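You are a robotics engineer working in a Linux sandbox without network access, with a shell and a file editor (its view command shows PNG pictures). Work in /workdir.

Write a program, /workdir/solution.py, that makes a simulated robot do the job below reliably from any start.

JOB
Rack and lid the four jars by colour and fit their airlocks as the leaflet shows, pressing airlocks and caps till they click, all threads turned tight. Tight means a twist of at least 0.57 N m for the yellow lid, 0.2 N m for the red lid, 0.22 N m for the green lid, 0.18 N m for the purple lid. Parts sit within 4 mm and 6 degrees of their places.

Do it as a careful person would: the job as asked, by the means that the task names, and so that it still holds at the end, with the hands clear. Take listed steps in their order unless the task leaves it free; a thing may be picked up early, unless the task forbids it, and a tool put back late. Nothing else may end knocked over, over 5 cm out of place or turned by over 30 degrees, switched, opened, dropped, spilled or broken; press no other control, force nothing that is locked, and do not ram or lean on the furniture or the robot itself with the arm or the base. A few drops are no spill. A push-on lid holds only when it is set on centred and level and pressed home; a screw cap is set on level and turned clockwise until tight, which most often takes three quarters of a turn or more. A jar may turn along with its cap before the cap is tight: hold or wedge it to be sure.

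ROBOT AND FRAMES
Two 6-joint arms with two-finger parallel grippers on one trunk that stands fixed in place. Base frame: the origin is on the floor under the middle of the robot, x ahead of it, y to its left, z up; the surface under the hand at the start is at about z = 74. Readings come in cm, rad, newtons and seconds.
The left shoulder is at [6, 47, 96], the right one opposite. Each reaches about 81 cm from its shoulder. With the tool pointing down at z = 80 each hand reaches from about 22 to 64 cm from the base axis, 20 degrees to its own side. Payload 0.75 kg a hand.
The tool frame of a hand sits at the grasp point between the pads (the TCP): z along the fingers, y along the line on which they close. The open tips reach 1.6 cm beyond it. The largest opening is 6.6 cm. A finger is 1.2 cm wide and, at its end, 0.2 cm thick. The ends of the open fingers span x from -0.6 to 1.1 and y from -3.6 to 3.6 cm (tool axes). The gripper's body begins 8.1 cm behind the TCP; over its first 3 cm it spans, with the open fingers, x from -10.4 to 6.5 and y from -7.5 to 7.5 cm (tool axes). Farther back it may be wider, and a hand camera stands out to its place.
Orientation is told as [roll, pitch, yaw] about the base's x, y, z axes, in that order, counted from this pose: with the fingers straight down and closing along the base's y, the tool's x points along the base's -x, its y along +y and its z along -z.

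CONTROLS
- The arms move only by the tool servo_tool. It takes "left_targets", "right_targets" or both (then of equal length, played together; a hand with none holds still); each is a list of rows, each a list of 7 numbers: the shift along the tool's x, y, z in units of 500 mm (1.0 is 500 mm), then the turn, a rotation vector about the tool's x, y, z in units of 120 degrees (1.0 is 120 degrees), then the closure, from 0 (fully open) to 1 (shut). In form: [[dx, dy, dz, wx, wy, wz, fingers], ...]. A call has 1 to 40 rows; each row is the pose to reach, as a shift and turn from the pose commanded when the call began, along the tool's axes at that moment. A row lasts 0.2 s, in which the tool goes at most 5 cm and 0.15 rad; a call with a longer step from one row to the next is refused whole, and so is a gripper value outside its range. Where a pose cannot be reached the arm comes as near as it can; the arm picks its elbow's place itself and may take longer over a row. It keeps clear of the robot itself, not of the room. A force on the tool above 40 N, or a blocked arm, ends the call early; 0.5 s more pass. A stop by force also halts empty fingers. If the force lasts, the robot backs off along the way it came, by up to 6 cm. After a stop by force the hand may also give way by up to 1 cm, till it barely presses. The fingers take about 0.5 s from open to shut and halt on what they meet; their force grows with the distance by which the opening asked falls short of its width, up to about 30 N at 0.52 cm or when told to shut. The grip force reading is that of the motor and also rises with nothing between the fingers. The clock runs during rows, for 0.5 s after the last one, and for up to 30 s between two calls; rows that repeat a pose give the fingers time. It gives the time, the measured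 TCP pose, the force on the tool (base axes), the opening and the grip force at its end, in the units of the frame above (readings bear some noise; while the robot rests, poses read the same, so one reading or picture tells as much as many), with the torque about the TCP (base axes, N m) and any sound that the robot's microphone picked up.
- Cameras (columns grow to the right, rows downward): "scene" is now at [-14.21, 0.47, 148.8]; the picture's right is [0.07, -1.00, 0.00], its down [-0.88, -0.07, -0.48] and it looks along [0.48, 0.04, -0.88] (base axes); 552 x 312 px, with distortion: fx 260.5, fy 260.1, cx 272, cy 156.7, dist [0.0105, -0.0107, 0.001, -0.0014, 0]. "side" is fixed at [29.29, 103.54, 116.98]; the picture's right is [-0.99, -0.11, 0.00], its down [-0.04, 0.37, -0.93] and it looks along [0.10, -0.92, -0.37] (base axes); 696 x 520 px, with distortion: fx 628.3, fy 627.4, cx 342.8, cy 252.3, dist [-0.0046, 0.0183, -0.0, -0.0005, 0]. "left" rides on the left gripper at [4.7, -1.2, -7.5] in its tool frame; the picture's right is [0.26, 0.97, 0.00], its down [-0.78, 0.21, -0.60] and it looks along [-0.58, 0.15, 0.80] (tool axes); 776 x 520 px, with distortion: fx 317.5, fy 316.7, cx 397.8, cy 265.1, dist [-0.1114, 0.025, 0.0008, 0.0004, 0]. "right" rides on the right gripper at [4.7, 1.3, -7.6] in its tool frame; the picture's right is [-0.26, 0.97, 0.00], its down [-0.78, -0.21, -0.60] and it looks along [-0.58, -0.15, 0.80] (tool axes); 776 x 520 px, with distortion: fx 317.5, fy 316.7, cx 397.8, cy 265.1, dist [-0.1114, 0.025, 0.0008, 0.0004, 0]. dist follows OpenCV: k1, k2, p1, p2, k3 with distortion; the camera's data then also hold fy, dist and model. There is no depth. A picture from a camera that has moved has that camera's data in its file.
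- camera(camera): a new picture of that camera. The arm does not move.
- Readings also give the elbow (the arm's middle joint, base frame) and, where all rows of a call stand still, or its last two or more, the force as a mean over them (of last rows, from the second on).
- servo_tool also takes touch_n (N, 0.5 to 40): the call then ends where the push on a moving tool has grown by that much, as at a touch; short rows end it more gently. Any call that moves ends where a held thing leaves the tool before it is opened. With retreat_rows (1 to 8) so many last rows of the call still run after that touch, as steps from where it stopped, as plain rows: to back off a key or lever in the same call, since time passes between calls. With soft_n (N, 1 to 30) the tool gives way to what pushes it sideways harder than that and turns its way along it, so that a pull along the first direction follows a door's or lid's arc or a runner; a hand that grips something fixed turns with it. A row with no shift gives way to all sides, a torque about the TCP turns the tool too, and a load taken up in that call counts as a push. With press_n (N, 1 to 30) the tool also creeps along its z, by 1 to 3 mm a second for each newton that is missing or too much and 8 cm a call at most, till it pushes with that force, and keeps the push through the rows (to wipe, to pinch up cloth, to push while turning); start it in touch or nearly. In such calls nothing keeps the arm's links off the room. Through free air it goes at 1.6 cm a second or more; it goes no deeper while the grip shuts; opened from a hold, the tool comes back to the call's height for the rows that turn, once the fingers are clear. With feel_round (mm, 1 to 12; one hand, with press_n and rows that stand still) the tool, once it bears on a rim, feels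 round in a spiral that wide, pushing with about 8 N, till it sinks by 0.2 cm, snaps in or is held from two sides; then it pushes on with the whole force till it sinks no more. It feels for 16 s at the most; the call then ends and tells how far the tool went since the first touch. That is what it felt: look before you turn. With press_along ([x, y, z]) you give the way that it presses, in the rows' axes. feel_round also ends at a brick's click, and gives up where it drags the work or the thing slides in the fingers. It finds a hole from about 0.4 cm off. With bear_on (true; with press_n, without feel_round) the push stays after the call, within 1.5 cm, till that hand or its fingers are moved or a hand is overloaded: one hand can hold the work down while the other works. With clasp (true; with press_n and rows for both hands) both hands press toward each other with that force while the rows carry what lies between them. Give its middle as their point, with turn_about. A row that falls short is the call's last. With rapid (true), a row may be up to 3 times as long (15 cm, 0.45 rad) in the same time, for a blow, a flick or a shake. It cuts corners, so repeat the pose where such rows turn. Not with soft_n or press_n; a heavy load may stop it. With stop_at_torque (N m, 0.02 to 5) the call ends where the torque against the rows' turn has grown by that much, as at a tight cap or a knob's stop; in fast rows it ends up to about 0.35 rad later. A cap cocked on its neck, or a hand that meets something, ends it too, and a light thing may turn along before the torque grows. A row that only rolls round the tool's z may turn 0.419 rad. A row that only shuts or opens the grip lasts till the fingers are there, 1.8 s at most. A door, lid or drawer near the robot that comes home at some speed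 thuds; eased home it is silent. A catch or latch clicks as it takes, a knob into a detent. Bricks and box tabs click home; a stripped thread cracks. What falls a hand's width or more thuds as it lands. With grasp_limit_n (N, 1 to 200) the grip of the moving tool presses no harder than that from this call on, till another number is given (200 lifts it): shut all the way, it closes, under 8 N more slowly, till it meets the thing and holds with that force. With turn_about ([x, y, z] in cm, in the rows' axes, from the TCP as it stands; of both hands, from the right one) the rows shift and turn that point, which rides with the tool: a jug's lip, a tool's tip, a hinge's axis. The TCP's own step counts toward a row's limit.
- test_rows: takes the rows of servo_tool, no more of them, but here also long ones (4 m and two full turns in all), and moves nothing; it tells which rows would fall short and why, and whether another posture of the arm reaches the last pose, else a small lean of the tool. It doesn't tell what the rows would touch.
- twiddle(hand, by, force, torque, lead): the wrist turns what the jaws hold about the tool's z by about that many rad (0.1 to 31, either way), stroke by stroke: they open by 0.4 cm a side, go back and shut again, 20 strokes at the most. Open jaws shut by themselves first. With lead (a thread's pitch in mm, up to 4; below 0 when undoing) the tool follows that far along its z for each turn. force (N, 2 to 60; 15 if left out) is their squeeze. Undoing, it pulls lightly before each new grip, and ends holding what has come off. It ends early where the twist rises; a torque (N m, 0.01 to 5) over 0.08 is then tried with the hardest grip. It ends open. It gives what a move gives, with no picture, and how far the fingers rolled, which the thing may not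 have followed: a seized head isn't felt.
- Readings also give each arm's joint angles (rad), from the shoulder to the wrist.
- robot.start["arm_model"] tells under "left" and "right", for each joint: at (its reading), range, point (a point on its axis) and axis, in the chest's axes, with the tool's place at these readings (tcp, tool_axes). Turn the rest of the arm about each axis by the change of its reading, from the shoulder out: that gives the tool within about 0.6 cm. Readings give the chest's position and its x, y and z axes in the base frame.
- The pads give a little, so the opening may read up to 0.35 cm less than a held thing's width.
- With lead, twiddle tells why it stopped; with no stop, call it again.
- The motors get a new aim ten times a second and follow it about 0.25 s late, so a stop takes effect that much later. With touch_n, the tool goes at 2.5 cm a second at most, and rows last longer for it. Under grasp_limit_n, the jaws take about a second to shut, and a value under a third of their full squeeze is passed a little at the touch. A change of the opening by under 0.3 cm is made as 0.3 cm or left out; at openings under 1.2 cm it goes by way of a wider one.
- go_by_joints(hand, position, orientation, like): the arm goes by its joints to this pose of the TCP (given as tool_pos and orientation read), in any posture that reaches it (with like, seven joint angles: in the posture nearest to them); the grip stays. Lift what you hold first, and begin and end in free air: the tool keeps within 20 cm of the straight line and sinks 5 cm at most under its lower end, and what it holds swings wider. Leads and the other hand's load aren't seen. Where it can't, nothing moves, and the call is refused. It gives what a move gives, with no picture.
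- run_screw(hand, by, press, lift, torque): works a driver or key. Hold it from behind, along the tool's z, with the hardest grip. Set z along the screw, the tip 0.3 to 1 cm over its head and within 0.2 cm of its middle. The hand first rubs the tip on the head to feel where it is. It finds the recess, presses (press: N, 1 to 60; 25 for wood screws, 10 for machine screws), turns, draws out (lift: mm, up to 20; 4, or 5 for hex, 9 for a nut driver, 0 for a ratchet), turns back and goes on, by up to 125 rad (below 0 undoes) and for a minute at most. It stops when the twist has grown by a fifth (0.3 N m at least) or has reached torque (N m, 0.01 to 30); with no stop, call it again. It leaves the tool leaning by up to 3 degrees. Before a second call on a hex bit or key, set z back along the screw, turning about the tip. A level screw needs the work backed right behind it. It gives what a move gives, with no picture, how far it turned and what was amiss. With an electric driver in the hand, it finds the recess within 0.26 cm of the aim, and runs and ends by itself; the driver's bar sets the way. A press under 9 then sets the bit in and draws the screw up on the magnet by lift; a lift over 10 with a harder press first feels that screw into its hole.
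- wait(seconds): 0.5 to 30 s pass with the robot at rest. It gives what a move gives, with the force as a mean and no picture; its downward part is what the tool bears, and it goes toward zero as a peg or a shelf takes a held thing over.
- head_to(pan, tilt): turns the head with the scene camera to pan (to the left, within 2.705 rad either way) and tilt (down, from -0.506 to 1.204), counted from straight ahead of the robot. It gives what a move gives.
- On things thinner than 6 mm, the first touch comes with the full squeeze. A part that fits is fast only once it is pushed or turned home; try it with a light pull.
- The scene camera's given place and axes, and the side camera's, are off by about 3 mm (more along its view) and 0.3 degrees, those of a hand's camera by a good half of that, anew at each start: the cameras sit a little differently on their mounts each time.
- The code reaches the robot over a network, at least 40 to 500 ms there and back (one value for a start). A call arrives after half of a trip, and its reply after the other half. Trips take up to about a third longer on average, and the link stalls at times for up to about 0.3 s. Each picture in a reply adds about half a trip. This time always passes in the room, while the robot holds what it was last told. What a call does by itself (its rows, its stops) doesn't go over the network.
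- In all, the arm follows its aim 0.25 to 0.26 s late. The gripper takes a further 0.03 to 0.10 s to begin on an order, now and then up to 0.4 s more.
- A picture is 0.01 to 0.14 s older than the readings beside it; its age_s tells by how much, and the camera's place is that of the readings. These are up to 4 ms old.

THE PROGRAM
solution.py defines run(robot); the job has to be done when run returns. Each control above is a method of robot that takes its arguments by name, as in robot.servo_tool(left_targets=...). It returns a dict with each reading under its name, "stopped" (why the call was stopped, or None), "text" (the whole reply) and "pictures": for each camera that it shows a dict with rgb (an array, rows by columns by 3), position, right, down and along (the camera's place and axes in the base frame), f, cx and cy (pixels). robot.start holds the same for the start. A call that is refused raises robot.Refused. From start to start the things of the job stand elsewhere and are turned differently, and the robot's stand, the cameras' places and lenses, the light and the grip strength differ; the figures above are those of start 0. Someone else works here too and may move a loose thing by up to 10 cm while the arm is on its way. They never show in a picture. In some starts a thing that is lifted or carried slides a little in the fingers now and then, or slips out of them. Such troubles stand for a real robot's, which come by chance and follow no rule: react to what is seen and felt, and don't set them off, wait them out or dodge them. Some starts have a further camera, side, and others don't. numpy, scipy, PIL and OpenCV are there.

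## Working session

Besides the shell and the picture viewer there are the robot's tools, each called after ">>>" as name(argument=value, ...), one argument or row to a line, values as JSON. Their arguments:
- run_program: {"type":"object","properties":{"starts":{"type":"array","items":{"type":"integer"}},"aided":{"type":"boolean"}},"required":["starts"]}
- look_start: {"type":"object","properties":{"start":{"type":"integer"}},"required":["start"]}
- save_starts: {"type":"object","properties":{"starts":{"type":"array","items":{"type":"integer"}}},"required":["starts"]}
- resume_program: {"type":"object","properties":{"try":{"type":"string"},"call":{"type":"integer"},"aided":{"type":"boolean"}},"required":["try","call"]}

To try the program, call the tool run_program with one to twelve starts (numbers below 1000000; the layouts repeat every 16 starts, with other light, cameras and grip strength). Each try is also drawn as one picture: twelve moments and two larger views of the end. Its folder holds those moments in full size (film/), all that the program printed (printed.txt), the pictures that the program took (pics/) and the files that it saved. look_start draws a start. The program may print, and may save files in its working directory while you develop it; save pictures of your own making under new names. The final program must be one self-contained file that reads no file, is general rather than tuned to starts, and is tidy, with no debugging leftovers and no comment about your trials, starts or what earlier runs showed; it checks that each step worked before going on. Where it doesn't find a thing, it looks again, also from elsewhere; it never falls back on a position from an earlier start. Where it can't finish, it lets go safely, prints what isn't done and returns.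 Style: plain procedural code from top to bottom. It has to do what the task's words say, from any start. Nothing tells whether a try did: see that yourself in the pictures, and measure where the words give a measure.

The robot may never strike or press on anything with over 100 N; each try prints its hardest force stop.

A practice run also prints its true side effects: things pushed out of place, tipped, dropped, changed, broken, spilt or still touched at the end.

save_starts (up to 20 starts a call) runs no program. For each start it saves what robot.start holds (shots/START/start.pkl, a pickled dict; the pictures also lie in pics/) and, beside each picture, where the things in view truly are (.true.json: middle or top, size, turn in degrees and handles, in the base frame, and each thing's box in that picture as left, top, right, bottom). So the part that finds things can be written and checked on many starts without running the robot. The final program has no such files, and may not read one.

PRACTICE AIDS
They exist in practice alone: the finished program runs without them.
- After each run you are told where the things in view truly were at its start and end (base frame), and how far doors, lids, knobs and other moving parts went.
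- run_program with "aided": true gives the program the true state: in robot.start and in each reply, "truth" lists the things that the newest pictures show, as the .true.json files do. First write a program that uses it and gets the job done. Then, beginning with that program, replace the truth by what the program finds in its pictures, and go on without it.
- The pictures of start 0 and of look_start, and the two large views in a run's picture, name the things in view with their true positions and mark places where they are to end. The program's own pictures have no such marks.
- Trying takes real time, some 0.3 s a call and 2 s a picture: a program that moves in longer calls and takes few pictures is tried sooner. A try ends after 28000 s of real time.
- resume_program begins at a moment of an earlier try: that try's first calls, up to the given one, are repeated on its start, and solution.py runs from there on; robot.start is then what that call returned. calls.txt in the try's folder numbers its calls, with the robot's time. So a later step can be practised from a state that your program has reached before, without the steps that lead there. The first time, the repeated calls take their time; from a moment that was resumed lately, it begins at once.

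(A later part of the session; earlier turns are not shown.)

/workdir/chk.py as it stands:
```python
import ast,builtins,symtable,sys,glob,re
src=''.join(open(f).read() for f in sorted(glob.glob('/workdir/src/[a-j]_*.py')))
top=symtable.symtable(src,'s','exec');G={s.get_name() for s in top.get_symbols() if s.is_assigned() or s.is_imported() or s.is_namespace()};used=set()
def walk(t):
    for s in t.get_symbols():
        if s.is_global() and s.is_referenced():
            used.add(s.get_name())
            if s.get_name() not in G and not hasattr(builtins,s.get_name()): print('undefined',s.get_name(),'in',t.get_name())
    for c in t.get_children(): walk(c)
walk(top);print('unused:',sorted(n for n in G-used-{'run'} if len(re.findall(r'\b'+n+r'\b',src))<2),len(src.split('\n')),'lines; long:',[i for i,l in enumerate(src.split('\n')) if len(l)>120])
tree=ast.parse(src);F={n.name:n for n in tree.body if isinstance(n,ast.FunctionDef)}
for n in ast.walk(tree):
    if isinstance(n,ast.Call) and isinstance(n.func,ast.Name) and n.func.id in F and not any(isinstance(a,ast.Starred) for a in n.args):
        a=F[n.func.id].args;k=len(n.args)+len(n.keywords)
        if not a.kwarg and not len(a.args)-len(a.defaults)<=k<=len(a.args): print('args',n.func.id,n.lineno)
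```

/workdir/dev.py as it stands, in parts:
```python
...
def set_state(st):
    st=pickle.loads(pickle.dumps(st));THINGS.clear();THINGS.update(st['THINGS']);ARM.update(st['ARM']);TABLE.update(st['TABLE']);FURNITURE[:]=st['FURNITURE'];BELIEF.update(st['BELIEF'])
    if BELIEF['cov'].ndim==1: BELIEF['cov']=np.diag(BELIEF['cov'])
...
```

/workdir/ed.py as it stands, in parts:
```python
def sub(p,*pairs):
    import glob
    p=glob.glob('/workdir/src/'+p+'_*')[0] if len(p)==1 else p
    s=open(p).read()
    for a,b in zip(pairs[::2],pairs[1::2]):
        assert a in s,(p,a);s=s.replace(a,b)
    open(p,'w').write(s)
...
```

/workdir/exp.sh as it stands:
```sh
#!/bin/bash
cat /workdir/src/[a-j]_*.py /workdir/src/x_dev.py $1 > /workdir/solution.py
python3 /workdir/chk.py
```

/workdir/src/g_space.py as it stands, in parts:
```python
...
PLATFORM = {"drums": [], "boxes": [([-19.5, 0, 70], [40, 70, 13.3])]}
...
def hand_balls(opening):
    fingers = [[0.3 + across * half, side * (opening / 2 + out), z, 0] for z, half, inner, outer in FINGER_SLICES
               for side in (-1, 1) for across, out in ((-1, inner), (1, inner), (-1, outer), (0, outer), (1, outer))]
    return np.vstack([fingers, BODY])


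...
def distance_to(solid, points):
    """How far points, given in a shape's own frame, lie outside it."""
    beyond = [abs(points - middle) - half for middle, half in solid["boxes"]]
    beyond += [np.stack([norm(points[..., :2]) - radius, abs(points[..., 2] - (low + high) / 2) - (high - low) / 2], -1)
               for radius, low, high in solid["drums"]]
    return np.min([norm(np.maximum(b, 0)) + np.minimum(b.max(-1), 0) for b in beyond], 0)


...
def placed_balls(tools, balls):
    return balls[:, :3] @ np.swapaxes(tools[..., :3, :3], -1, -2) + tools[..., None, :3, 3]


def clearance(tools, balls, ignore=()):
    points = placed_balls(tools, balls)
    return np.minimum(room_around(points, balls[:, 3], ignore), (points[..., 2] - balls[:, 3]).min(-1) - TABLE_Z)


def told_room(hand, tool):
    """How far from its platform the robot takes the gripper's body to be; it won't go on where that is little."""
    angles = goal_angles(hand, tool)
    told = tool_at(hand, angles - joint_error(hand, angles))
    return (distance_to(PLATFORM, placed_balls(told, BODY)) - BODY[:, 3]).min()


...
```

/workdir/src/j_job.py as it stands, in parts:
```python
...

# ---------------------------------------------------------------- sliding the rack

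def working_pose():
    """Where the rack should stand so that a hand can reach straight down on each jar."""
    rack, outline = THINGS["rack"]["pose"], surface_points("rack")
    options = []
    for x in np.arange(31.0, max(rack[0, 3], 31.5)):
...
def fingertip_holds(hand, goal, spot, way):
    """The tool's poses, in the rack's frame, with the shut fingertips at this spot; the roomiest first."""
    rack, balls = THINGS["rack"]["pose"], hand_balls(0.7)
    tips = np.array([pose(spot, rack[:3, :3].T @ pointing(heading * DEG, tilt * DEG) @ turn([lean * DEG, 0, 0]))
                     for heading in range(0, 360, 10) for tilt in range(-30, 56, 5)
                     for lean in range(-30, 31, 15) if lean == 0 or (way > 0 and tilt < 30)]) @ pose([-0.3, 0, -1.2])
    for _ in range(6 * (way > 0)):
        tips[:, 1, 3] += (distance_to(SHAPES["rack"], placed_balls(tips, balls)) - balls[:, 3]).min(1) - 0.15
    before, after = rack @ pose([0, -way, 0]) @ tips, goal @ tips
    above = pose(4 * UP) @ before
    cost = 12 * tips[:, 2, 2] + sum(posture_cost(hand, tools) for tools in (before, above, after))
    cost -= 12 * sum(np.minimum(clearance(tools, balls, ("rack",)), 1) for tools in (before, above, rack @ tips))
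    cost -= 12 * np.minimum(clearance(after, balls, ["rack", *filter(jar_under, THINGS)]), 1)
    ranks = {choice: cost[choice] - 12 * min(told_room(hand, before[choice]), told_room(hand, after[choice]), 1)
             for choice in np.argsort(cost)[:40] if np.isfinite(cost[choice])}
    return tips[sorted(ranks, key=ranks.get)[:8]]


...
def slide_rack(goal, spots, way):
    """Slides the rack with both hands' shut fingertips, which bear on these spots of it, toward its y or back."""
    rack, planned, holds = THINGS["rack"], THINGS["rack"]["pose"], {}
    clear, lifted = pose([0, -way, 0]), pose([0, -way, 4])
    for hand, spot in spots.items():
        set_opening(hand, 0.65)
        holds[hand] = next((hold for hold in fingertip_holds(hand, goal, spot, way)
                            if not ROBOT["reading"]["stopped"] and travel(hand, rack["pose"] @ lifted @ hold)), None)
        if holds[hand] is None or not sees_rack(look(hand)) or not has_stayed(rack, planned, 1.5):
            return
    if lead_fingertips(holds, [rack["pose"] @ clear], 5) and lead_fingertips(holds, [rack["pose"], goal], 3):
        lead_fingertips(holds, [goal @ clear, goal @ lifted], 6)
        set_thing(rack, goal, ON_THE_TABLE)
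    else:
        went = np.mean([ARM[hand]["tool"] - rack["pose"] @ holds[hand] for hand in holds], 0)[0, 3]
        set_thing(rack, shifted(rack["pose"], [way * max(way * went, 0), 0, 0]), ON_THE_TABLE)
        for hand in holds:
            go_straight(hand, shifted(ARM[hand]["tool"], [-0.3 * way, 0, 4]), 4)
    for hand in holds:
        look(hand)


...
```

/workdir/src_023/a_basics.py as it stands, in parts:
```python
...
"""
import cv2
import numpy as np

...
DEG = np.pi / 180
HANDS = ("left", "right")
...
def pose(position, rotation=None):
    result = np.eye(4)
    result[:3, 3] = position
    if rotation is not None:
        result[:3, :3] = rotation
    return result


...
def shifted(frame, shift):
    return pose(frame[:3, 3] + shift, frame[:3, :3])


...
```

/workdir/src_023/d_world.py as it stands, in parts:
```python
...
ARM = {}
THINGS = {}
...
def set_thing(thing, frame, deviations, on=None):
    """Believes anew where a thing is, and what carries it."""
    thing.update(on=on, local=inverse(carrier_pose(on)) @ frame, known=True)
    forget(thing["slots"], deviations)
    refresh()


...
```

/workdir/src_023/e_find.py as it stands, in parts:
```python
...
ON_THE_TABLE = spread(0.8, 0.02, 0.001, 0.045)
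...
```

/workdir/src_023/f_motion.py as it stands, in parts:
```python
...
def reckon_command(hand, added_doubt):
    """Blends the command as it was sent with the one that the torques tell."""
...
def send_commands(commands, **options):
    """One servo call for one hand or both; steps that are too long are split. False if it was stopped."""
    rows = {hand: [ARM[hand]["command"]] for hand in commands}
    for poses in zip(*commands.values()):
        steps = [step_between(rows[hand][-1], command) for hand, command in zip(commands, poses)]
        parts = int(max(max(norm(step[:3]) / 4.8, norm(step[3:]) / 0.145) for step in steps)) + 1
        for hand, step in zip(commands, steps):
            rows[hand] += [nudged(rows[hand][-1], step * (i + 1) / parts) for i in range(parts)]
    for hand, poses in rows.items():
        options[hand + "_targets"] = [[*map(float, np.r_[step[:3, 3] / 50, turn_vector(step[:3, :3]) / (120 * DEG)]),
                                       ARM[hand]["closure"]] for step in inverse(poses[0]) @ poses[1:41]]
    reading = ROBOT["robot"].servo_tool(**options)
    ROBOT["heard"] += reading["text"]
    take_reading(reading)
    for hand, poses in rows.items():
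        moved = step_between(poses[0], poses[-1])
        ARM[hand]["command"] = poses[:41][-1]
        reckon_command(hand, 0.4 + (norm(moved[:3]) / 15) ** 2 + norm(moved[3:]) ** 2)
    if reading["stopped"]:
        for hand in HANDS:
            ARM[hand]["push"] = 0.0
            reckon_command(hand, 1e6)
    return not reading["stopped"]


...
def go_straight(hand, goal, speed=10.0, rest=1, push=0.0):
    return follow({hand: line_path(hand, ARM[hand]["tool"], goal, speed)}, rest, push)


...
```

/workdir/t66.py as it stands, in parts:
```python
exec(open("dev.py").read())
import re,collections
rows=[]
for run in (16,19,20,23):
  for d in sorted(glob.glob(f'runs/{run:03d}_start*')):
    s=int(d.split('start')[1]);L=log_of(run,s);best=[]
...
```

```bash
cd /workdir && export OMP_NUM_THREADS=1; head -22 src/a_basics.py; PYTHONPATH=/workdir python3 - <<'E'
from ed import *
sub('f','''    if reading["stopped"]:
        for hand in HANDS:
            ARM[hand]["push"] = 0.0
            reckon_command(hand, 1e6)
    return not reading["stopped"]
''','''    cut_short = any(float(cm) > 0.65 for cm in re.findall(r"short by ([\\d.]+) cm", reading["text"]))
    if reading["stopped"] or cut_short:
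        for hand in HANDS:
            ARM[hand]["push"] = 0.0
            reckon_command(hand, 1e6)
    return not (reading["stopped"] or cut_short)
''')
sub('a','import cv2\n','import re\n\nimport cv2\n')
sub('j','''    ranks = {choice''','''    cost += 40 * sum(abs(tips - hold).max((1, 2)) < 0.35 for hold in BALKED_HOLDS)
    ranks = {choice''','''        for hand in holds:
            go_straight(hand, shifted(ARM[hand]["tool"], [-0.3 * way, 0, 4]), 4)
''','''        BALKED_HOLDS.extend(holds.values())
        for hand in holds:
            go_straight(hand, shifted(ARM[hand]["tool"], [-0.3 * way, 0, 4]), 4)
''','''sliding the rack

''','''sliding the rack

BALKED_HOLDS = []


''')
E
sed -i 's/home=first\[.THINGS.\]\[.rack.\]\[.pose.\];set_state(st);rack=THINGS\[.rack.\]\[.pose.\]/set_state(st);rack=THINGS["rack"]["pose"];home=shifted(rack,[4,0,0])/' t67.py
cat > t68.py <<'E'
exec(open("dev.py").read())
pl=lambda T,b:(distance_to(PLATFORM,placed_balls(T,b))-b[:,3]).min()
b=hand_balls(.7)
for s,first,st in pickle.load(open('/tmp/slides.pkl','rb'))[8:]:
    home=first['THINGS']['rack']['pose'];set_state(first);goal=working_pose();out=''
    for hand,spot in {"left": [-13.5, -1.75, 1.0], "right": [13.5, -1.75, 1.0]}.items():
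        H=fingertip_holds(hand,goal,spot,-1);T=goal@H[0]
        out+=' | plat %.1f told %.1f room %.1f tilt %.0f'%(pl(T,b),told_room(hand,T),clearance(home@H[0],b,("rack",)),np.arccos(-T[2,2])/DEG)
    set_state(st);set_thing(THINGS['rack'],shifted(THINGS['rack']['pose'],[3.5,0,0]),ON_THE_TABLE);rack=THINGS['rack']['pose'];t0=time.time()
    for hand,spot in {"left": [-15.5, -5.5, 0.8], "right": [15.5, -5.5, 0.8]}.items():
        H=fingertip_holds(hand,home,spot,1);T=rack@pose([0,-1,0])@H[0]
        out+=' || plat %.1f told %.1f jars %.1f yaw %.0f tilt %.0f'%(pl(T,b),told_room(hand,T),clearance(rack@H[0],b,("rack",)),np.arctan2(-T[0,1],T[1,1])/DEG,np.arccos(-T[2,2])/DEG)
    print(s,out,'%.1fs'%(time.time()-t0))
E
(python3 t67.py 16.8 0.8 > /tmp/a.txt & python3 t68.py >/tmp/b.txt; wait); tail -14 /tmp/a.txt; cat /tmp/b.txt
```

```text
"""Racks four jars by colour, screws their lids on and fits airlocks, floats and dust caps.

Lengths are in cm, angles in rad. A pose is a 4 x 4 matrix in the base frame.
"""
import cv2
import numpy as np

UP = np.array([0.0, 0.0, 1.0])
DEG = np.pi / 180
HANDS = ("left", "right")
OTHER = {"left": "right", "right": "left"}
COLOURS = ("yellow", "red", "green", "purple")
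TABLE_Z = 74.0


# ---------------------------------------------------------------- geometry

def unit(v):
    v = np.asarray(v, float)
    return v / (np.linalg.norm(v, axis=-1, keepdims=True) + 1e-12)


334 32.4  | l y16 true 1.0 body 1.0 toldbody 1.3 jars 0.6 post 0.1 yaw 94 tilt 41 | r y-19 true 1.7 body 1.7 toldbody 1.3 jars 1.6 post 1.7 yaw -170 tilt 30
335 33.2  | l y26 true 1.1 body 1.1 toldbody 1.7 jars 1.3 post 0.0 yaw -17 tilt 30 | r y-8 true 1.5 body 1.5 toldbody 2.3 jars 1.3 post 0.0 yaw 17 tilt 30
400 32.0  | l y29 true 1.7 body 1.7 toldbody 1.3 jars 1.2 post 0.7 yaw 173 tilt 30 | r y-6 true 1.6 body 1.6 toldbody 1.2 jars 0.2 post 1.1 yaw 180 tilt 15
401 32.2  | l y19 true 2.3 body 2.3 toldbody 2.4 jars 1.3 post 1.1 yaw 173 tilt 30 | r y-15 true 0.9 body 0.9 toldbody 0.9 jars 0.9 post 1.7 yaw -157 tilt 30
402 32.3  | l y25 true 2.3 body 2.3 toldbody 2.4 jars 1.2 post 0.8 yaw 173 tilt 30 | r y-10 true 1.2 body 1.2 toldbody 0.9 jars 0.4 post 0.0 yaw 14 tilt 31
403 33.4  | l y18 true 1.7 body 1.7 toldbody 1.1 jars 1.3 post 0.0 yaw -17 tilt 30 | r y-17 true 1.3 body 1.3 toldbody 0.7 jars 1.0 post 0.1 yaw 17 tilt 30
404 32.4  | l y18 true 1.6 body 1.6 toldbody 1.7 jars 1.6 post 1.7 yaw 170 tilt 30 | r y-17 true 1.7 body 1.7 toldbody 1.5 jars 1.6 post 1.9 yaw -170 tilt 30
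405 31.3  | l y35 true 1.1 body 1.1 toldbody 1.0 jars 1.1 post 0.3 yaw 173 tilt 30 | r y0 true 1.2 body 1.2 toldbody 1.0 jars 0.9 post 1.3 yaw 174 tilt 31
406 32.4  | l y16 true 1.1 body 1.1 toldbody 1.0 jars 0.6 post 0.1 yaw 94 tilt 41 | r y-19 true 1.7 body 1.7 toldbody 1.3 jars 1.6 post 1.6 yaw -170 tilt 30
407 32.5  | l y19 true 1.6 body 1.6 toldbody 1.8 jars 1.4 post 1.7 yaw 170 tilt 30 | r y-16 true 0.9 body 0.9 toldbody 0.7 jars 1.0 post 0.0 yaw 17 tilt 30
408 31.8  | l y29 true 1.4 body 1.4 toldbody 1.7 jars 1.3 post 0.7 yaw 173 tilt 30 | r y-6 true 1.1 body 1.1 toldbody 1.2 jars 0.7 post 0.2 yaw -94 tilt 41
409 32.4  | l y25 true 2.9 body 2.9 toldbody 2.6 jars 1.1 post 0.4 yaw 176 tilt 31 | r y-9 true 0.5 body 0.5 toldbody 1.2 jars 1.1 post 0.0 yaw 17 tilt 30
410 31.9  | l y24 true 1.2 body 1.2 toldbody 0.9 jars 1.1 post 1.1 yaw 173 tilt 30 | r y-11 true 1.0 body 1.0 toldbody 1.0 jars 1.1 post 0.1 yaw 17 tilt 30
411 32.5  | l y26 true 2.8 body 2.8 toldbody 1.8 jars 1.1 post 0.5 yaw 176 tilt 31 | r y-9 true 0.9 body 0.9 toldbody 0.7 jars 1.1 post 0.1 yaw 17 tilt 30
332  | plat 4.0 told 3.9 room 2.3 tilt 0 | plat 3.2 told 2.6 room 2.3 tilt 5 || plat 2.1 told 1.5 jars 1.0 yaw 46 tilt 41 || plat 2.3 told 1.5 jars 1.0 yaw -46 tilt 41 1.6s
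333  | plat 3.1 told 3.0 room 2.2 tilt 5 | plat 1.6 told 1.7 room 2.2 tilt 10 || plat 2.3 told 2.3 jars 1.0 yaw -7 tilt 30 || plat 1.7 told 1.6 jars 1.0 yaw -46 tilt 41 1.5s
334  | plat 1.7 told 1.7 room 2.2 tilt 10 | plat 2.6 told 1.8 room 2.3 tilt 5 || plat 2.3 told 2.5 jars 0.9 yaw -7 tilt 30 || plat 2.2 told 1.0 jars 1.1 yaw -46 tilt 41 1.5s
335  | plat 4.5 told 4.9 room 2.3 tilt 0 | plat 3.3 told 4.2 room 2.2 tilt 10 || plat 3.1 told 3.8 jars 1.1 yaw -7 tilt 30 || plat 3.5 told 4.4 jars 1.0 yaw 7 tilt 30 1.5s
400  | plat 4.5 told 4.3 room 2.3 tilt 5 | plat 1.9 told 1.3 room 2.2 tilt 15 || plat 1.6 told 1.2 jars 1.0 yaw -7 tilt 30 || plat 1.3 told 0.8 jars 1.1 yaw 161 tilt 16 1.7s
401  | plat 2.7 told 3.0 room 1.8 tilt 5 | plat 1.7 told 1.6 room 2.2 tilt 10 || plat 1.5 told 2.0 jars 1.8 yaw -10 tilt 30 || plat 1.8 told 1.6 jars 1.8 yaw 10 tilt 30 1.6s
402  | plat 3.5 told 3.9 room 2.3 tilt 5 | plat 2.3 told 2.2 room 2.2 tilt 15 || plat 1.5 told 1.8 jars 1.8 yaw -10 tilt 30 || plat 1.3 told 1.1 jars 1.1 yaw 161 tilt 16 1.5s
403  | plat 4.1 told 3.5 room 2.3 tilt 5 | plat 2.5 told 2.3 room 2.2 tilt 10 || plat 3.7 told 3.2 jars 1.0 yaw -7 tilt 30 || plat 2.6 told 1.9 jars 1.8 yaw 10 tilt 30 1.6s
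404  | plat 3.3 told 3.2 room 2.3 tilt 5 | plat 1.6 told 1.5 room 2.2 tilt 10 || plat 2.4 told 2.4 jars 1.0 yaw -7 tilt 30 || plat 2.1 told 1.9 jars 1.1 yaw -46 tilt 41 1.6s
405  | plat 5.2 told 4.9 room 2.3 tilt 5 | plat 1.1 told 1.2 room 2.1 tilt 25 || plat 2.3 told 2.2 jars 1.0 yaw -177 tilt 30 || plat 1.3 told 1.3 jars 1.8 yaw 10 tilt 30 1.7s
406  | plat 3.3 told 3.1 room 2.3 tilt 5 | plat 3.8 told 4.2 room 2.3 tilt 0 || plat 2.2 told 2.2 jars 1.1 yaw 46 tilt 41 || plat 2.5 told 2.6 jars 1.0 yaw 7 tilt 30 1.7s
407  | plat 3.1 told 2.9 room 2.0 tilt 5 | plat 1.6 told 1.6 room 2.2 tilt 10 || plat 1.7 told 2.1 jars 1.8 yaw -10 tilt 30 || plat 2.1 told 1.8 jars 1.8 yaw 10 tilt 30 1.7s
408  | plat 4.5 told 4.6 room 2.3 tilt 5 | plat 1.5 told 1.7 room 1.7 tilt 20 || plat 1.4 told 1.8 jars 0.9 yaw -7 tilt 30 || plat 1.1 told 1.4 jars 1.1 yaw 161 tilt 16 1.7s
409  | plat 3.7 told 3.5 room 2.3 tilt 0 | plat 3.2 told 3.9 room 2.3 tilt 5 || plat 2.5 told 2.0 jars 1.1 yaw -7 tilt 30 || plat 2.5 told 3.2 jars 0.9 yaw 7 tilt 30 1.7s
410  | plat 3.7 told 3.3 room 2.3 tilt 0 | plat 2.1 told 2.1 room 2.2 tilt 10 || plat 2.3 told 2.3 jars 1.0 yaw -177 tilt 30 || plat 2.3 told 2.1 jars 1.7 yaw 10 tilt 30 1.7s
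411  | plat 4.0 told 3.2 room 2.3 tilt 0 | plat 2.8 told 2.8 room 2.2 tilt 10 || plat 2.4 told 1.7 jars 1.2 yaw -7 tilt 30 || plat 2.4 told 2.0 jars 1.0 yaw -46 tilt 41 1.7s
```

```bash
cd /workdir && grep -n "BALKED_HOLDS\|cut_short\|def told_room\|def lead_fingertips\|^import re" src/*.py && ./exp.sh && rm -rf src_024 && cp -r src src_024 && ls runs | tail -2
```

```text
src/a_basics.py:5:import re
src/f_motion.py:63:    cut_short = any(float(cm) > 0.65 for cm in re.findall(r"short by ([\d.]+) cm", reading["text"]))
src/f_motion.py:64:    if reading["stopped"] or cut_short:
src/f_motion.py:68:    return not (reading["stopped"] or cut_short)
src/g_space.py:61:def told_room(hand, tool):
src/j_job.py:474:BALKED_HOLDS = []
src/j_job.py:506:    cost += 40 * sum(abs(tips - hold).max((1, 2)) < 0.35 for hold in BALKED_HOLDS)
src/j_job.py:527:def lead_fingertips(holds, frames, speed):
src/j_job.py:556:        BALKED_HOLDS.extend(holds.values())
unused: [] 2439 lines; long: []
023_start410
023_start411
```

>>> run_program(
  starts=[416,421,424,412,413,414,415,418,419,422,425,426],
  aided=true,
)

```text
start 416: the program ran to its end; ended at 1811 s after 947 calls; force stops 0; side effects: none; picture: runs/024_start416/film.png
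truly, at the start (base frame, cm): jar rack middle [41.4, 13.1, 75.8], turned -85.0 degrees; yellow banded jar middle [48.4, 37.2, 80.5], turned -90.0 degrees; blue float middle [42.7, -20.2, 76.7], turned 79.0 degrees; red banded jar middle [49.5, 55.4, 80.5], turned -96.0 degrees; blue float middle [37.7, -18.7, 76.7], turned -25.0 degrees; green banded jar middle [39.6, 52.8, 80.5], turned -90.0 degrees; blue float middle [27.3, -10.5, 76.7], turned 173.0 degrees; purple banded jar middle [48.4, 45.0, 80.5], turned -90.0 degrees; blue float middle [42.5, -29.2, 76.7], turned -116.0 degrees; yellow lid middle [30.8, 45.0, 75.9], turned -90.0 degrees; clear airlock middle [48.1, -12.3, 79.8], turned -90.0 degrees; white dust cap middle [34.1, -12.3, 75.6], turned -90.0 degrees; red lid middle [39.6, 37.2, 75.9], turned -90.0 degrees; clear airlock middle [61.0, -22.1, 75.6], turned 172.0 degrees; white dust cap middle [29.6, -18.1, 75.6], turned -90.0 degrees; green lid middle [30.8, 37.2, 75.9], turned -90.0 degrees
truly, at the end (base frame, cm): jar rack middle [40.8, 13.1, 75.8], turned -85.0 degrees; yellow banded jar middle [40.0, 26.7, 80.5], turned -156.0 degrees; blue float middle [39.8, 26.6, 90.2], turned 82.0 degrees; red banded jar middle [41.0, 17.6, 80.5], turned -150.0 degrees; blue float middle [40.8, 17.4, 90.2], turned 86.0 degrees; green banded jar middle [41.7, 8.8, 80.5], turned 170.0 degrees; blue float middle [42.5, -0.6, 90.2], turned 116.0 degrees; purple banded jar middle [42.6, -0.4, 80.5], turned -70.0 degrees; blue float middle [41.8, 9.0, 90.2], turned -22.0 degrees; yellow lid middle [40.0, 26.7, 85.7], turned 67.0 degrees; clear airlock middle [40.0, 26.7, 88.7], turned 1.0 degrees; white dust cap middle [41.0, 17.6, 92.9], turned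 -162.0 degrees; red lid middle [41.0, 17.6, 85.7], turned -172.0 degrees; clear airlock middle [42.6, -0.4, 88.7], turned -145.0 degrees; white dust cap middle [40.0, 26.7, 92.9], turned -84.0 degrees; green lid middle [41.7, 8.8, 85.7], turned -98.0 degrees

start 421: the program ran to its end; ended at 1695 s after 952 calls; force stops 0; side effects: none; picture: runs/024_start421/film.png
truly, at the start (base frame, cm): jar rack middle [48.1, 17.1, 75.8], turned -89.0 degrees; yellow banded jar middle [53.4, 42.2, 80.5], turned -90.0 degrees; blue float middle [48.7, -19.1, 76.7], turned 38.0 degrees; red banded jar middle [61.3, 62.4, 79.5], turned -82.0 degrees; blue float middle [47.0, -5.6, 76.7], turned 136.0 degrees; green banded jar middle [41.7, 70.5, 76.7], turned 179.0 degrees; blue float middle [40.3, -13.8, 76.7], turned -130.0 degrees; purple banded jar middle [53.7, 52.0, 80.5], turned 22.0 degrees; blue float middle [45.1, -24.7, 76.7], turned -90.0 degrees; yellow lid middle [32.5, 50.6, 75.9], turned 165.0 degrees; clear airlock middle [53.1, -7.3, 79.8], turned -90.0 degrees; white dust cap middle [39.1, -7.3, 75.6], turned -90.0 degrees; red lid middle [43.5, 43.2, 75.9], turned -8.0 degrees; clear airlock middle [53.1, -13.1, 79.8], turned -90.0 degrees; white dust cap middle [32.5, -13.1, 75.6], turned -61.0 degrees; green lid middle [35.8, 42.2, 75.9], turned -90.0 degrees
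truly, at the end (base frame, cm): jar rack middle [47.5, 17.1, 75.8], turned -90.0 degrees; yellow banded jar middle [48.2, 30.5, 80.5], turned -174.0 degrees; blue float middle [47.7, 3.6, 90.2], turned 112.0 degrees; red banded jar middle [48.0, 21.5, 80.5], turned 164.0 degrees; blue float middle [47.9, 30.5, 90.2], turned 148.0 degrees; green banded jar middle [48.0, 12.6, 80.5], turned 40.0 degrees; blue float middle [47.8, 21.4, 90.2], turned -88.0 degrees; purple banded jar middle [47.8, 3.7, 80.5], turned 65.0 degrees; blue float middle [47.9, 12.6, 90.2], turned -122.0 degrees; yellow lid middle [48.2, 30.5, 85.7], turned 68.0 degrees; clear airlock middle [48.2, 30.5, 88.7], turned -108.0 degrees; white dust cap middle [48.2, 30.5, 92.9], turned -77.0 degrees; red lid middle [48.0, 21.5, 85.7], turned -20.0 degrees; clear airlock middle [48.0, 21.5, 88.7], turned -16.0 degrees; white dust cap middle [48.0, 21.5, 92.9], turned -91.0 degrees; green lid middle [48.0, 12.6, 85.7], turned -88.0 degrees

start 424: the program ran to its end; ended at 1727 s after 971 calls; force stops 0; side effects: none; picture: runs/024_start424/film.png
truly, at the start (base frame, cm): jar rack middle [49.6, 12.0, 75.8], turned -90.0 degrees; yellow banded jar middle [53.4, 37.2, 80.5], turned -90.0 degrees; blue float middle [47.6, -24.8, 76.7], turned 76.0 degrees; red banded jar middle [67.4, 52.3, 76.8], turned -89.0 degrees; blue float middle [47.1, -14.3, 76.7], turned -132.0 degrees; green banded jar middle [44.5, 48.2, 80.5], turned -89.0 degrees; blue float middle [32.5, -11.3, 76.7], turned -157.0 degrees; purple banded jar middle [53.4, 45.0, 80.5], turned -90.0 degrees; blue float middle [41.7, -31.0, 76.7], turned 153.0 degrees; yellow lid middle [35.8, 45.0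, 75.9], turned -90.0 degrees; clear airlock middle [53.1, -12.3, 79.8], turned -90.0 degrees; white dust cap middle [40.9, -12.4, 75.6], turned 125.0 degrees; red lid middle [44.6, 37.2, 75.9], turned -90.0 degrees; clear airlock middle [53.1, -18.1, 79.8], turned -90.0 degrees; white dust cap middle [34.6, -18.1, 75.6], turned -90.0 degrees; green lid middle [35.8, 37.2, 75.9], turned -90.0 degrees
truly, at the end (base frame, cm): jar rack middle [49.4, 12.0, 75.8], turned -91.0 degrees; yellow banded jar middle [50.2, 25.4, 80.5], turned -150.0 degrees; blue float middle [49.8, -1.7, 90.2], turned 163.0 degrees; red banded jar middle [49.9, 16.4, 80.5], turned -50.0 degrees; blue float middle [50.0, 7.5, 90.2], turned -165.0 degrees; green banded jar middle [49.8, 7.7, 80.5], turned 178.0 degrees; blue float middle [49.8, 16.2, 90.2], turned 155.0 degrees; purple banded jar middle [49.9, -1.5, 80.5], turned -126.0 degrees; blue float middle [50.3, 25.2, 90.2], turned 45.0 degrees; yellow lid middle [50.2, 25.4, 85.7], turned 14.0 degrees; clear airlock middle [50.2, 25.4, 88.7], turned -51.0 degrees; white dust cap middle [49.8, 7.7, 92.9], turned -163.0 degrees; red lid middle [49.9, 16.4, 85.7], turned -180.0 degrees; clear airlock middle [49.9, 16.4, 88.7], turned -17.0 degrees; white dust cap middle [50.2, 25.4, 92.9], turned -117.0 degrees; green lid middle [49.8, 7.7, 85.7], turned -152.0 degrees

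start 412: the program ran to its end; ended at 1529 s after 898 calls; force stops 0; side effects: none; picture: runs/024_start412/film.png
truly, at the start (base frame, cm): jar rack middle [44.7, 1.3, 75.8], turned -93.0 degrees; yellow banded jar middle [53.4, 27.2, 80.5], turned -90.0 degrees; blue float middle [40.2, -27.4, 76.7], turned 115.0 degrees; red banded jar middle [55.3, 43.3, 80.5], turned -22.0 degrees; blue float middle [59.9, -31.0, 75.1], turned 96.0 degrees; green banded jar middle [41.8, 55.1, 76.8], turned 2.0 degrees; blue float middle [44.2, -32.2, 76.7], turned 66.0 degrees; purple banded jar middle [53.4, 35.0, 80.5], turned -90.0 degrees; blue float middle [30.5, -34.4, 75.7], turned -141.0 degrees; yellow lid middle [35.8, 35.0, 75.9], turned -90.0 degrees; clear airlock middle [53.1, -22.3, 79.8], turned -90.0 degrees; white dust cap middle [39.1, -22.3, 75.6], turned -90.0 degrees; red lid middle [43.1, 32.9, 75.9], turned 113.0 degrees; clear airlock middle [53.1, -28.1, 79.8], turned -90.0 degrees; white dust cap middle [33.0, -26.5, 75.6], turned -163.0 degrees; green lid middle [35.8, 27.2, 75.9], turned -90.0 degrees
truly, at the end (base frame, cm): jar rack middle [44.4, 1.2, 75.8], turned -94.0 degrees; yellow banded jar middle [45.7, 14.6, 80.5], turned -119.0 degrees; blue float middle [45.1, 5.4, 90.2], turned -143.0 degrees; red banded jar middle [45.2, 5.6, 80.5], turned -50.0 degrees; blue float middle [44.2, -12.4, 90.2], turned 110.0 degrees; green banded jar middle [44.5, -3.4, 80.5], turned -148.0 degrees; blue float middle [45.7, 14.4, 90.2], turned 35.0 degrees; purple banded jar middle [44.0, -12.4, 80.5], turned 57.0 degrees; blue float middle [44.5, -3.2, 90.2], turned 167.0 degrees; yellow lid middle [45.7, 14.6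, 85.7], turned 105.0 degrees; clear airlock middle [45.7, 14.6, 88.7], turned -122.0 degrees; white dust cap middle [44.5, -3.4, 92.9], turned -137.0 degrees; red lid middle [45.2, 5.6, 85.7], turned -173.0 degrees; clear airlock middle [45.2, 5.6, 88.7], turned -2.0 degrees; white dust cap middle [44.0, -12.4, 92.9], turned 104.0 degrees; green lid middle [44.5, -3.4, 85.7], turned -56.0 degrees

start 413: the program ran to its end; ended at 1706 s after 859 calls; force stops 0; side effects: none; picture: runs/024_start413/film.png
truly, at the start (base frame, cm): jar rack middle [48.6, 2.5, 75.8], turned -90.0 degrees; yellow banded jar middle [52.8, 27.3, 80.5], turned -90.0 degrees; blue float middle [41.6, -28.3, 76.7], turned 90.0 degrees; red banded jar middle [52.1, 46.3, 80.5], turned 103.0 degrees; blue float middle [32.4, -34.9, 76.7], turned 85.0 degrees; green banded jar middle [43.8, 45.9, 80.5], turned -86.0 degrees; blue float middle [45.1, -33.9, 76.7], turned -90.0 degrees; purple banded jar middle [52.8, 35.1, 80.5], turned -90.0 degrees; blue float middle [46.8, -40.8, 76.7], turned 25.0 degrees; yellow lid middle [34.1, 38.0, 75.9], turned 62.0 degrees; clear airlock middle [53.1, -22.3, 79.8], turned -90.0 degrees; white dust cap middle [39.1, -22.3, 75.6], turned -90.0 degrees; red lid middle [44.0, 29.9, 75.9], turned 140.0 degrees; clear airlock middle [53.1, -28.1, 79.8], turned -90.0 degrees; white dust cap middle [34.6, -28.1, 75.6], turned -90.0 degrees; green lid middle [33.2, 27.2, 75.9], turned 84.0 degrees
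truly, at the end (base frame, cm): jar rack middle [48.3, 2.4, 75.8], turned -90.0 degrees; yellow banded jar middle [48.9, 15.8, 80.5], turned -116.0 degrees; blue float middle [49.2, 7.0, 90.2], turned -179.0 degrees; red banded jar middle [49.0, 7.1, 80.5], turned 40.0 degrees; blue float middle [49.1, -11.1, 90.2], turned 26.0 degrees; green banded jar middle [49.0, -1.9, 80.5], turned -25.0 degrees; blue float middle [48.7, 16.0, 90.2], turned 58.0 degrees; purple banded jar middle [49.0, -11.2, 80.5], turned -73.0 degrees; blue float middle [49.0, -2.0, 90.2], turned 10.0 degrees; yellow lid middle [48.9, 15.8, 85.7], turned 137.0 degrees; clear airlock middle [48.9, 15.8, 88.7], turned 15.0 degrees; white dust cap middle [49.0, 7.1, 92.9], turned -133.0 degrees; red lid middle [49.0, 7.1, 85.7], turned -24.0 degrees; clear airlock middle [49.0, 7.1, 88.7], turned -89.0 degrees; white dust cap middle [49.0, -1.9, 92.9], turned -146.0 degrees; green lid middle [49.0, -1.9, 85.7], turned 134.0 degrees

start 414: the program ran to its end; ended at 1696 s after 917 calls; force stops 0; side effects: none; picture: runs/024_start414/film.png
truly, at the start (base frame, cm): jar rack middle [49.6, -3.0, 75.8], turned -90.0 degrees; yellow banded jar middle [53.4, 22.2, 80.5], turned -90.0 degrees; blue float middle [32.7, -26.1, 76.7], turned -83.0 degrees; red banded jar middle [57.3, 40.7, 80.5], turned -123.0 degrees; blue float middle [45.1, -33.1, 76.7], turned -90.0 degrees; green banded jar middle [42.0, 41.0, 80.5], turned 136.0 degrees; blue float middle [44.3, -40.1, 76.7], turned -75.0 degrees; purple banded jar middle [66.3, 25.7, 76.8], turned 94.0 degrees; blue float middle [53.8, -50.9, 75.1], turned 177.0 degrees; yellow lid middle [35.8, 30.0,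 75.9], turned -90.0 degrees; clear airlock middle [53.1, -27.3, 79.8], turned -90.0 degrees; white dust cap middle [39.1, -27.3, 75.6], turned -90.0 degrees; red lid middle [45.1, 26.0, 75.9], turned -80.0 degrees; clear airlock middle [53.1, -33.1, 79.8], turned -90.0 degrees; white dust cap middle [37.3, -33.1, 75.6], turned -171.0 degrees; green lid middle [35.8, 22.2, 75.9], turned -90.0 degrees
truly, at the end (base frame, cm): jar rack middle [49.5, -2.9, 75.8], turned -90.0 degrees; yellow banded jar middle [50.1, 10.6, 80.5], turned -114.0 degrees; blue float middle [50.1, -7.6, 90.2], turned -141.0 degrees; red banded jar middle [50.0, 1.4, 80.5], turned -88.0 degrees; blue float middle [50.2, 10.8, 90.2], turned -117.0 degrees; green banded jar middle [50.1, -7.5, 80.5], turned 136.0 degrees; blue float middle [50.1, 1.2, 90.2], turned -90.0 degrees; purple banded jar middle [50.1, -16.5, 80.5], turned 126.0 degrees; blue float middle [50.3, -16.5, 90.2], turned -158.0 degrees; yellow lid middle [50.1, 10.6, 85.7], turned 48.0 degrees; clear airlock middle [50.1, 10.6, 88.7], turned 1.0 degrees; white dust cap middle [50.1, 10.6, 92.9], turned 164.0 degrees; red lid middle [50.0, 1.4, 85.7], turned 179.0 degrees; clear airlock middle [50.0, 1.4, 88.7], turned -90.0 degrees; white dust cap middle [50.1, -7.5, 92.9], turned -58.0 degrees; green lid middle [50.1, -7.5, 85.7], turned -134.0 degrees

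start 415: the program ran to its end; ended at 1792 s after 1064 calls; force stops 0; side effects: none; picture: runs/024_start415/film.png
truly, at the start (base frame, cm): jar rack middle [45.8, 7.4, 75.8], turned -101.0 degrees; yellow banded jar middle [53.3, 33.9, 80.5], turned -87.0 degrees; blue float middle [47.0, -18.4, 76.7], turned -58.0 degrees; red banded jar middle [59.5, 48.8, 79.5], turned 1.0 degrees; blue float middle [29.9, -18.4, 75.1], turned -88.0 degrees; green banded jar middle [43.7, 49.0, 80.5], turned -87.0 degrees; blue float middle [39.4, -24.4, 76.7], turned 92.0 degrees; purple banded jar middle [52.9, 41.7, 80.5], turned -87.0 degrees; blue float middle [55.9, -33.0, 76.7], turned 179.0 degrees; yellow lid middle [35.3, 40.7, 75.9], turned -87.0 degrees; clear airlock middle [53.1, -17.3, 79.8], turned -90.0 degrees; white dust cap middle [41.3, -15.5, 75.6], turned 169.0 degrees; red lid middle [44.5, 33.4, 75.9], turned -87.0 degrees; clear airlock middle [53.1, -23.1, 79.8], turned -90.0 degrees; white dust cap middle [34.6, -23.1, 75.6], turned -90.0 degrees; green lid middle [35.7, 32.9, 75.9], turned -87.0 degrees
truly, at the end (base frame, cm): jar rack middle [45.3, 7.6, 75.8], turned -102.0 degrees; yellow banded jar middle [48.8, 20.6, 80.5], turned -110.0 degrees; blue float middle [48.9, 20.4, 90.2], turned 14.0 degrees; red banded jar middle [46.8, 11.9, 80.5], turned -59.0 degrees; blue float middle [42.8, -5.8, 90.2], turned 169.0 degrees; green banded jar middle [44.8, 3.1, 80.5], turned -140.0 degrees; blue float middle [46.8, 11.7, 90.2], turned 45.0 degrees; purple banded jar middle [42.9, -5.6, 80.5], turned 167.0 degrees; yellow lid middle [48.8, 20.6, 85.7], turned -98.0 degrees; clear airlock middle [48.8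, 20.6, 88.7], turned -57.0 degrees; white dust cap middle [44.8, 3.1, 92.9], turned -130.0 degrees; red lid middle [46.8, 11.9, 85.7], turned 113.0 degrees; clear airlock middle [46.8, 11.9, 88.7], turned 1.0 degrees; white dust cap middle [46.8, 11.9, 92.9], turned 92.0 degrees; green lid middle [44.8, 3.1, 85.7], turned -35.0 degrees; clear airlock middle [44.8, 3.1, 88.7], turned -77.0 degrees

start 418: the program ran to its end; ended at 1516 s after 907 calls; force stops 0; side effects: none; picture: runs/024_start418/film.png
truly, at the start (base frame, cm): jar rack middle [50.4, 6.6, 75.8], turned -96.0 degrees; yellow banded jar middle [57.9, 33.9, 80.5], turned -87.0 degrees; blue float middle [53.2, -22.6, 76.7], turned -91.0 degrees; red banded jar middle [62.5, 56.0, 79.5], turned 50.0 degrees; blue float middle [46.3, -21.9, 76.7], turned 114.0 degrees; green banded jar middle [48.1, 48.9, 80.5], turned -87.0 degrees; blue float middle [38.8, -28.6, 76.7], turned 44.0 degrees; purple banded jar middle [59.9, 44.1, 80.5], turned -26.0 degrees; blue float middle [56.4, -39.0, 75.7], turned 124.0 degrees; yellow lid middle [39.0, 42.9, 75.9], turned 20.0 degrees; clear airlock middle [58.1, -17.3, 79.8], turned -90.0 degrees; white dust cap middle [44.1, -17.3, 75.6], turned -90.0 degrees; red lid middle [49.1, 33.3, 75.9], turned -87.0 degrees; clear airlock middle [62.3, -23.5, 76.6], turned 176.0 degrees; white dust cap middle [39.6, -23.1, 75.6], turned -90.0 degrees; green lid middle [40.3, 32.8, 75.9], turned -87.0 degrees
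truly, at the end (base frame, cm): jar rack middle [50.1, 6.9, 75.8], turned -97.0 degrees; yellow banded jar middle [52.2, 20.2, 80.5], turned -101.0 degrees; blue float middle [51.2, 11.4, 90.2], turned -8.0 degrees; red banded jar middle [51.1, 11.3, 80.5], turned -60.0 degrees; blue float middle [52.2, 20.2, 90.2], turned 66.0 degrees; green banded jar middle [50.0, 2.2, 80.5], turned -38.0 degrees; blue float middle [49.1, -6.9, 90.2], turned 129.0 degrees; purple banded jar middle [49.0, -6.8, 80.5], turned -106.0 degrees; blue float middle [50.1, 2.3, 90.2], turned 118.0 degrees; yellow lid middle [52.2, 20.2, 85.7], turned -148.0 degrees; clear airlock middle [51.1, 11.3, 88.7], turned -23.0 degrees; white dust cap middle [50.0, 2.2, 92.9], turned -132.0 degrees; red lid middle [51.1, 11.3, 85.7], turned -119.0 degrees; clear airlock middle [49.0, -6.8, 88.7], turned -161.0 degrees; white dust cap middle [51.1, 11.3, 92.9], turned 35.0 degrees; green lid middle [50.0, 2.2, 85.7], turned 15.0 degrees

start 419: the program ran to its end; ended at 1642 s after 954 calls; force stops 0; side effects: none; picture: runs/024_start419/film.png
truly, at the start (base frame, cm): jar rack middle [47.4, 2.8, 75.8], turned -87.0 degrees; yellow banded jar middle [53.0, 27.4, 80.5], turned -92.0 degrees; blue float middle [48.6, -34.9, 76.7], turned -92.0 degrees; red banded jar middle [61.4, 44.9, 79.5], turned 164.0 degrees; blue float middle [39.0, -27.5, 76.7], turned 158.0 degrees; green banded jar middle [43.8, 44.1, 80.5], turned -140.0 degrees; blue float middle [46.8, -24.1, 76.7], turned 39.0 degrees; purple banded jar middle [53.3, 35.2, 80.5], turned -92.0 degrees; blue float middle [52.5, -45.1, 75.1], turned -179.0 degrees; yellow lid middle [34.2, 35.6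, 75.9], turned -101.0 degrees; clear airlock middle [53.1, -22.3, 79.8], turned -90.0 degrees; white dust cap middle [39.1, -22.3, 75.6], turned -90.0 degrees; red lid middle [44.0, 33.1, 75.9], turned 70.0 degrees; clear airlock middle [53.1, -28.1, 79.8], turned -90.0 degrees; white dust cap middle [30.9, -25.4, 75.3], turned 47.0 degrees; green lid middle [35.4, 28.0, 75.9], turned -92.0 degrees
truly, at the end (base frame, cm): jar rack middle [47.2, 2.5, 75.8], turned -88.0 degrees; yellow banded jar middle [47.2, 16.0, 80.5], turned -129.0 degrees; blue float middle [47.6, -2.1, 90.2], turned 169.0 degrees; red banded jar middle [47.6, 7.0, 80.5], turned 107.0 degrees; blue float middle [47.5, 16.0, 90.2], turned 77.0 degrees; green banded jar middle [47.8, -2.1, 80.5], turned -174.0 degrees; blue float middle [47.6, 7.2, 90.2], turned 147.0 degrees; purple banded jar middle [48.2, -11.1, 80.5], turned -74.0 degrees; blue float middle [48.4, -11.0, 90.2], turned 86.0 degrees; yellow lid middle [47.2, 16.0, 85.7], turned -171.0 degrees; clear airlock middle [47.2, 16.0, 88.7], turned 5.0 degrees; white dust cap middle [48.2, -11.1, 92.9], turned -118.0 degrees; red lid middle [47.6, 7.0, 85.7], turned -88.0 degrees; clear airlock middle [47.8, -2.1, 88.7], turned -13.0 degrees; white dust cap middle [47.6, 7.0, 92.9], turned -108.0 degrees; green lid middle [47.8, -2.1, 85.7], turned -36.0 degrees

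start 422: the program ran to its end; ended at 2003 s after 910 calls; force stops 0; side effects: none; picture: runs/024_start422/film.png
truly, at the start (base frame, cm): jar rack middle [45.9, -2.5, 75.8], turned -89.0 degrees; yellow banded jar middle [53.4, 22.2, 80.5], turned -90.0 degrees; blue float middle [45.7, -26.0, 76.7], turned 67.0 degrees; red banded jar middle [52.8, 40.6, 80.5], turned 173.0 degrees; blue float middle [29.7, -36.4, 75.1], turned -91.0 degrees; green banded jar middle [44.6, 37.8, 80.5], turned -90.0 degrees; blue float middle [36.6, -34.0, 76.7], turned 176.0 degrees; purple banded jar middle [53.4, 30.0, 80.5], turned -90.0 degrees; blue float middle [45.5, -41.5, 76.7], turned -60.0 degrees; yellow lid middle [32.5, 30.5, 75.9], turned -53.0 degrees; clear airlock middle [53.1, -27.3, 79.8], turned -90.0 degrees; white dust cap middle [39.1, -27.3, 75.6], turned -90.0 degrees; red lid middle [44.6, 22.2, 75.9], turned -90.0 degrees; clear airlock middle [53.1, -33.1, 79.8], turned -90.0 degrees; white dust cap middle [31.8, -29.7, 75.6], turned 7.0 degrees; green lid middle [35.8, 22.2, 75.9], turned -90.0 degrees
truly, at the end (base frame, cm): jar rack middle [45.6, -2.4, 75.8], turned -88.0 degrees; yellow banded jar middle [45.7, 11.0, 80.5], turned -114.0 degrees; blue float middle [45.4, 10.9, 90.2], turned 34.0 degrees; red banded jar middle [46.0, 2.2, 80.5], turned -122.0 degrees; blue float middle [46.5, -16.3, 90.2], turned 127.0 degrees; green banded jar middle [46.3, -7.0, 80.5], turned -175.0 degrees; blue float middle [46.1, -7.2, 90.2], turned -61.0 degrees; purple banded jar middle [46.5, -16.1, 80.5], turned -85.0 degrees; blue float middle [45.9, 2.3, 90.2], turned -73.0 degrees; yellow lid middle [45.7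, 11.0, 85.7], turned 27.0 degrees; clear airlock middle [45.7, 11.0, 88.7], turned 2.0 degrees; white dust cap middle [46.3, -7.0, 92.9], turned -133.0 degrees; red lid middle [46.0, 2.2, 85.7], turned -129.0 degrees; clear airlock middle [46.0, 2.2, 88.7], turned -87.0 degrees; white dust cap middle [46.5, -16.1, 92.9], turned 103.0 degrees; green lid middle [46.3, -7.0, 85.7], turned -53.0 degrees

start 425: the program ran to its end; ended at 1833 s after 928 calls; force stops 0; side effects: none; picture: runs/024_start425/film.png
truly, at the start (base frame, cm): jar rack middle [40.0, 7.1, 75.8], turned -94.0 degrees; yellow banded jar middle [48.4, 32.2, 80.5], turned -90.0 degrees; blue float middle [40.7, -18.4, 76.7], turned 46.0 degrees; red banded jar middle [56.5, 47.0, 79.5], turned -173.0 degrees; blue float middle [40.2, -24.0, 76.7], turned 9.0 degrees; green banded jar middle [39.9, 42.0, 80.5], turned -1.0 degrees; blue float middle [40.1, -28.9, 76.7], turned -90.0 degrees; purple banded jar middle [48.4, 40.0, 80.5], turned -90.0 degrees; blue float middle [54.0, -26.6, 75.7], turned 1.0 degrees; yellow lid middle [30.8, 40.0, 75.9], turned -90.0 degrees; clear airlock middle [48.1, -17.3, 79.8], turned -90.0 degrees; white dust cap middle [34.1, -17.3, 75.6], turned -90.0 degrees; red lid middle [37.5, 32.1, 75.9], turned -87.0 degrees; clear airlock middle [48.1, -23.1, 79.8], turned -90.0 degrees; white dust cap middle [27.3, -27.2, 75.6], turned -154.0 degrees; green lid middle [30.8, 32.2, 75.9], turned -90.0 degrees
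truly, at the end (base frame, cm): jar rack middle [39.5, 7.3, 75.8], turned -95.0 degrees; yellow banded jar middle [41.4, 20.6, 80.5], turned -102.0 degrees; blue float middle [39.3, 2.6, 90.2], turned -9.0 degrees; red banded jar middle [40.4, 11.8, 80.5], turned 125.0 degrees; blue float middle [41.6, 20.6, 90.2], turned 80.0 degrees; green banded jar middle [39.5, 2.6, 80.5], turned 60.0 degrees; blue float middle [38.6, -6.4, 90.2], turned 10.0 degrees; purple banded jar middle [38.6, -6.2, 80.5], turned -141.0 degrees; blue float middle [40.5, 12.0, 90.2], turned -34.0 degrees; yellow lid middle [41.4, 20.6, 85.7], turned 74.0 degrees; clear airlock middle [41.4, 20.6, 88.7], turned -69.0 degrees; white dust cap middle [39.5, 2.6, 92.9], turned -145.0 degrees; red lid middle [40.4, 11.8, 85.7], turned -88.0 degrees; clear airlock middle [40.4, 11.8, 88.7], turned -111.0 degrees; white dust cap middle [38.6, -6.2, 92.9], turned 110.0 degrees; green lid middle [39.5, 2.6, 85.7], turned 29.0 degrees

start 426: the program ran to its end; ended at 2432 s after 1511 calls; force stops 0; side effects: none; picture: runs/024_start426/film.png
truly, at the start (base frame, cm): jar rack middle [39.9, 7.3, 75.8], turned -76.0 degrees; yellow banded jar middle [48.4, 32.2, 80.5], turned -90.0 degrees; blue float middle [40.1, -17.3, 76.7], turned -90.0 degrees; red banded jar middle [51.7, 48.2, 80.5], turned -80.0 degrees; blue float middle [32.6, -15.2, 76.7], turned 27.0 degrees; green banded jar middle [39.6, 47.8, 80.5], turned -90.0 degrees; blue float middle [27.0, -27.9, 76.7], turned 99.0 degrees; purple banded jar middle [48.4, 40.0, 80.5], turned -90.0 degrees; blue float middle [44.1, -37.0, 76.7], turned 50.0 degrees; yellow lid middle [30.8, 40.0, 75.9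], turned -90.0 degrees; clear airlock middle [48.1, -17.3, 79.8], turned -90.0 degrees; white dust cap middle [35.0, -20.8, 75.6], turned 84.0 degrees; red lid middle [39.9, 38.3, 75.9], turned 40.0 degrees; clear airlock middle [51.9, -23.6, 76.6], turned 173.0 degrees; white dust cap middle [29.6, -23.1, 75.6], turned -90.0 degrees; green lid middle [31.0, 33.3, 75.9], turned -92.0 degrees
truly, at the end (base frame, cm): jar rack middle [39.6, 7.5, 75.8], turned -77.0 degrees; yellow banded jar middle [37.3, 20.7, 80.5], turned -88.0 degrees; blue float middle [37.1, 20.9, 90.2], turned -92.0 degrees; red banded jar middle [39.1, 12.1, 80.5], turned -111.0 degrees; blue float middle [37.3, 20.4, 93.6], turned 170.0 degrees; green banded jar middle [41.2, 3.2, 80.5], turned -80.0 degrees; blue float middle [27.0, -27.9, 76.7], turned 99.0 degrees; purple banded jar middle [43.1, -5.6, 80.5], turned -168.0 degrees; blue float middle [44.1, -37.0, 76.7], turned 50.0 degrees; yellow lid middle [37.3, 20.7, 85.7], turned -63.0 degrees; clear airlock middle [39.1, 12.1, 88.7], turned -4.0 degrees; white dust cap middle [35.0, -20.8, 75.6], turned 84.0 degrees; red lid middle [39.1, 12.1, 85.7], turned 84.0 degrees; clear airlock middle [43.1, -5.6, 88.7], turned -164.0 degrees; white dust cap middle [29.6, -23.1, 75.6], turned -90.0 degrees; green lid middle [41.2, 3.2, 85.7], turned -20.0 degrees
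Not done: the yellow jar, from its step 'float' on.
Not done: the red jar, from its step 'float' on.
Not done: the green jar, from its step 'float' on.
Not done: the purple jar, from its step 'float' on.
```

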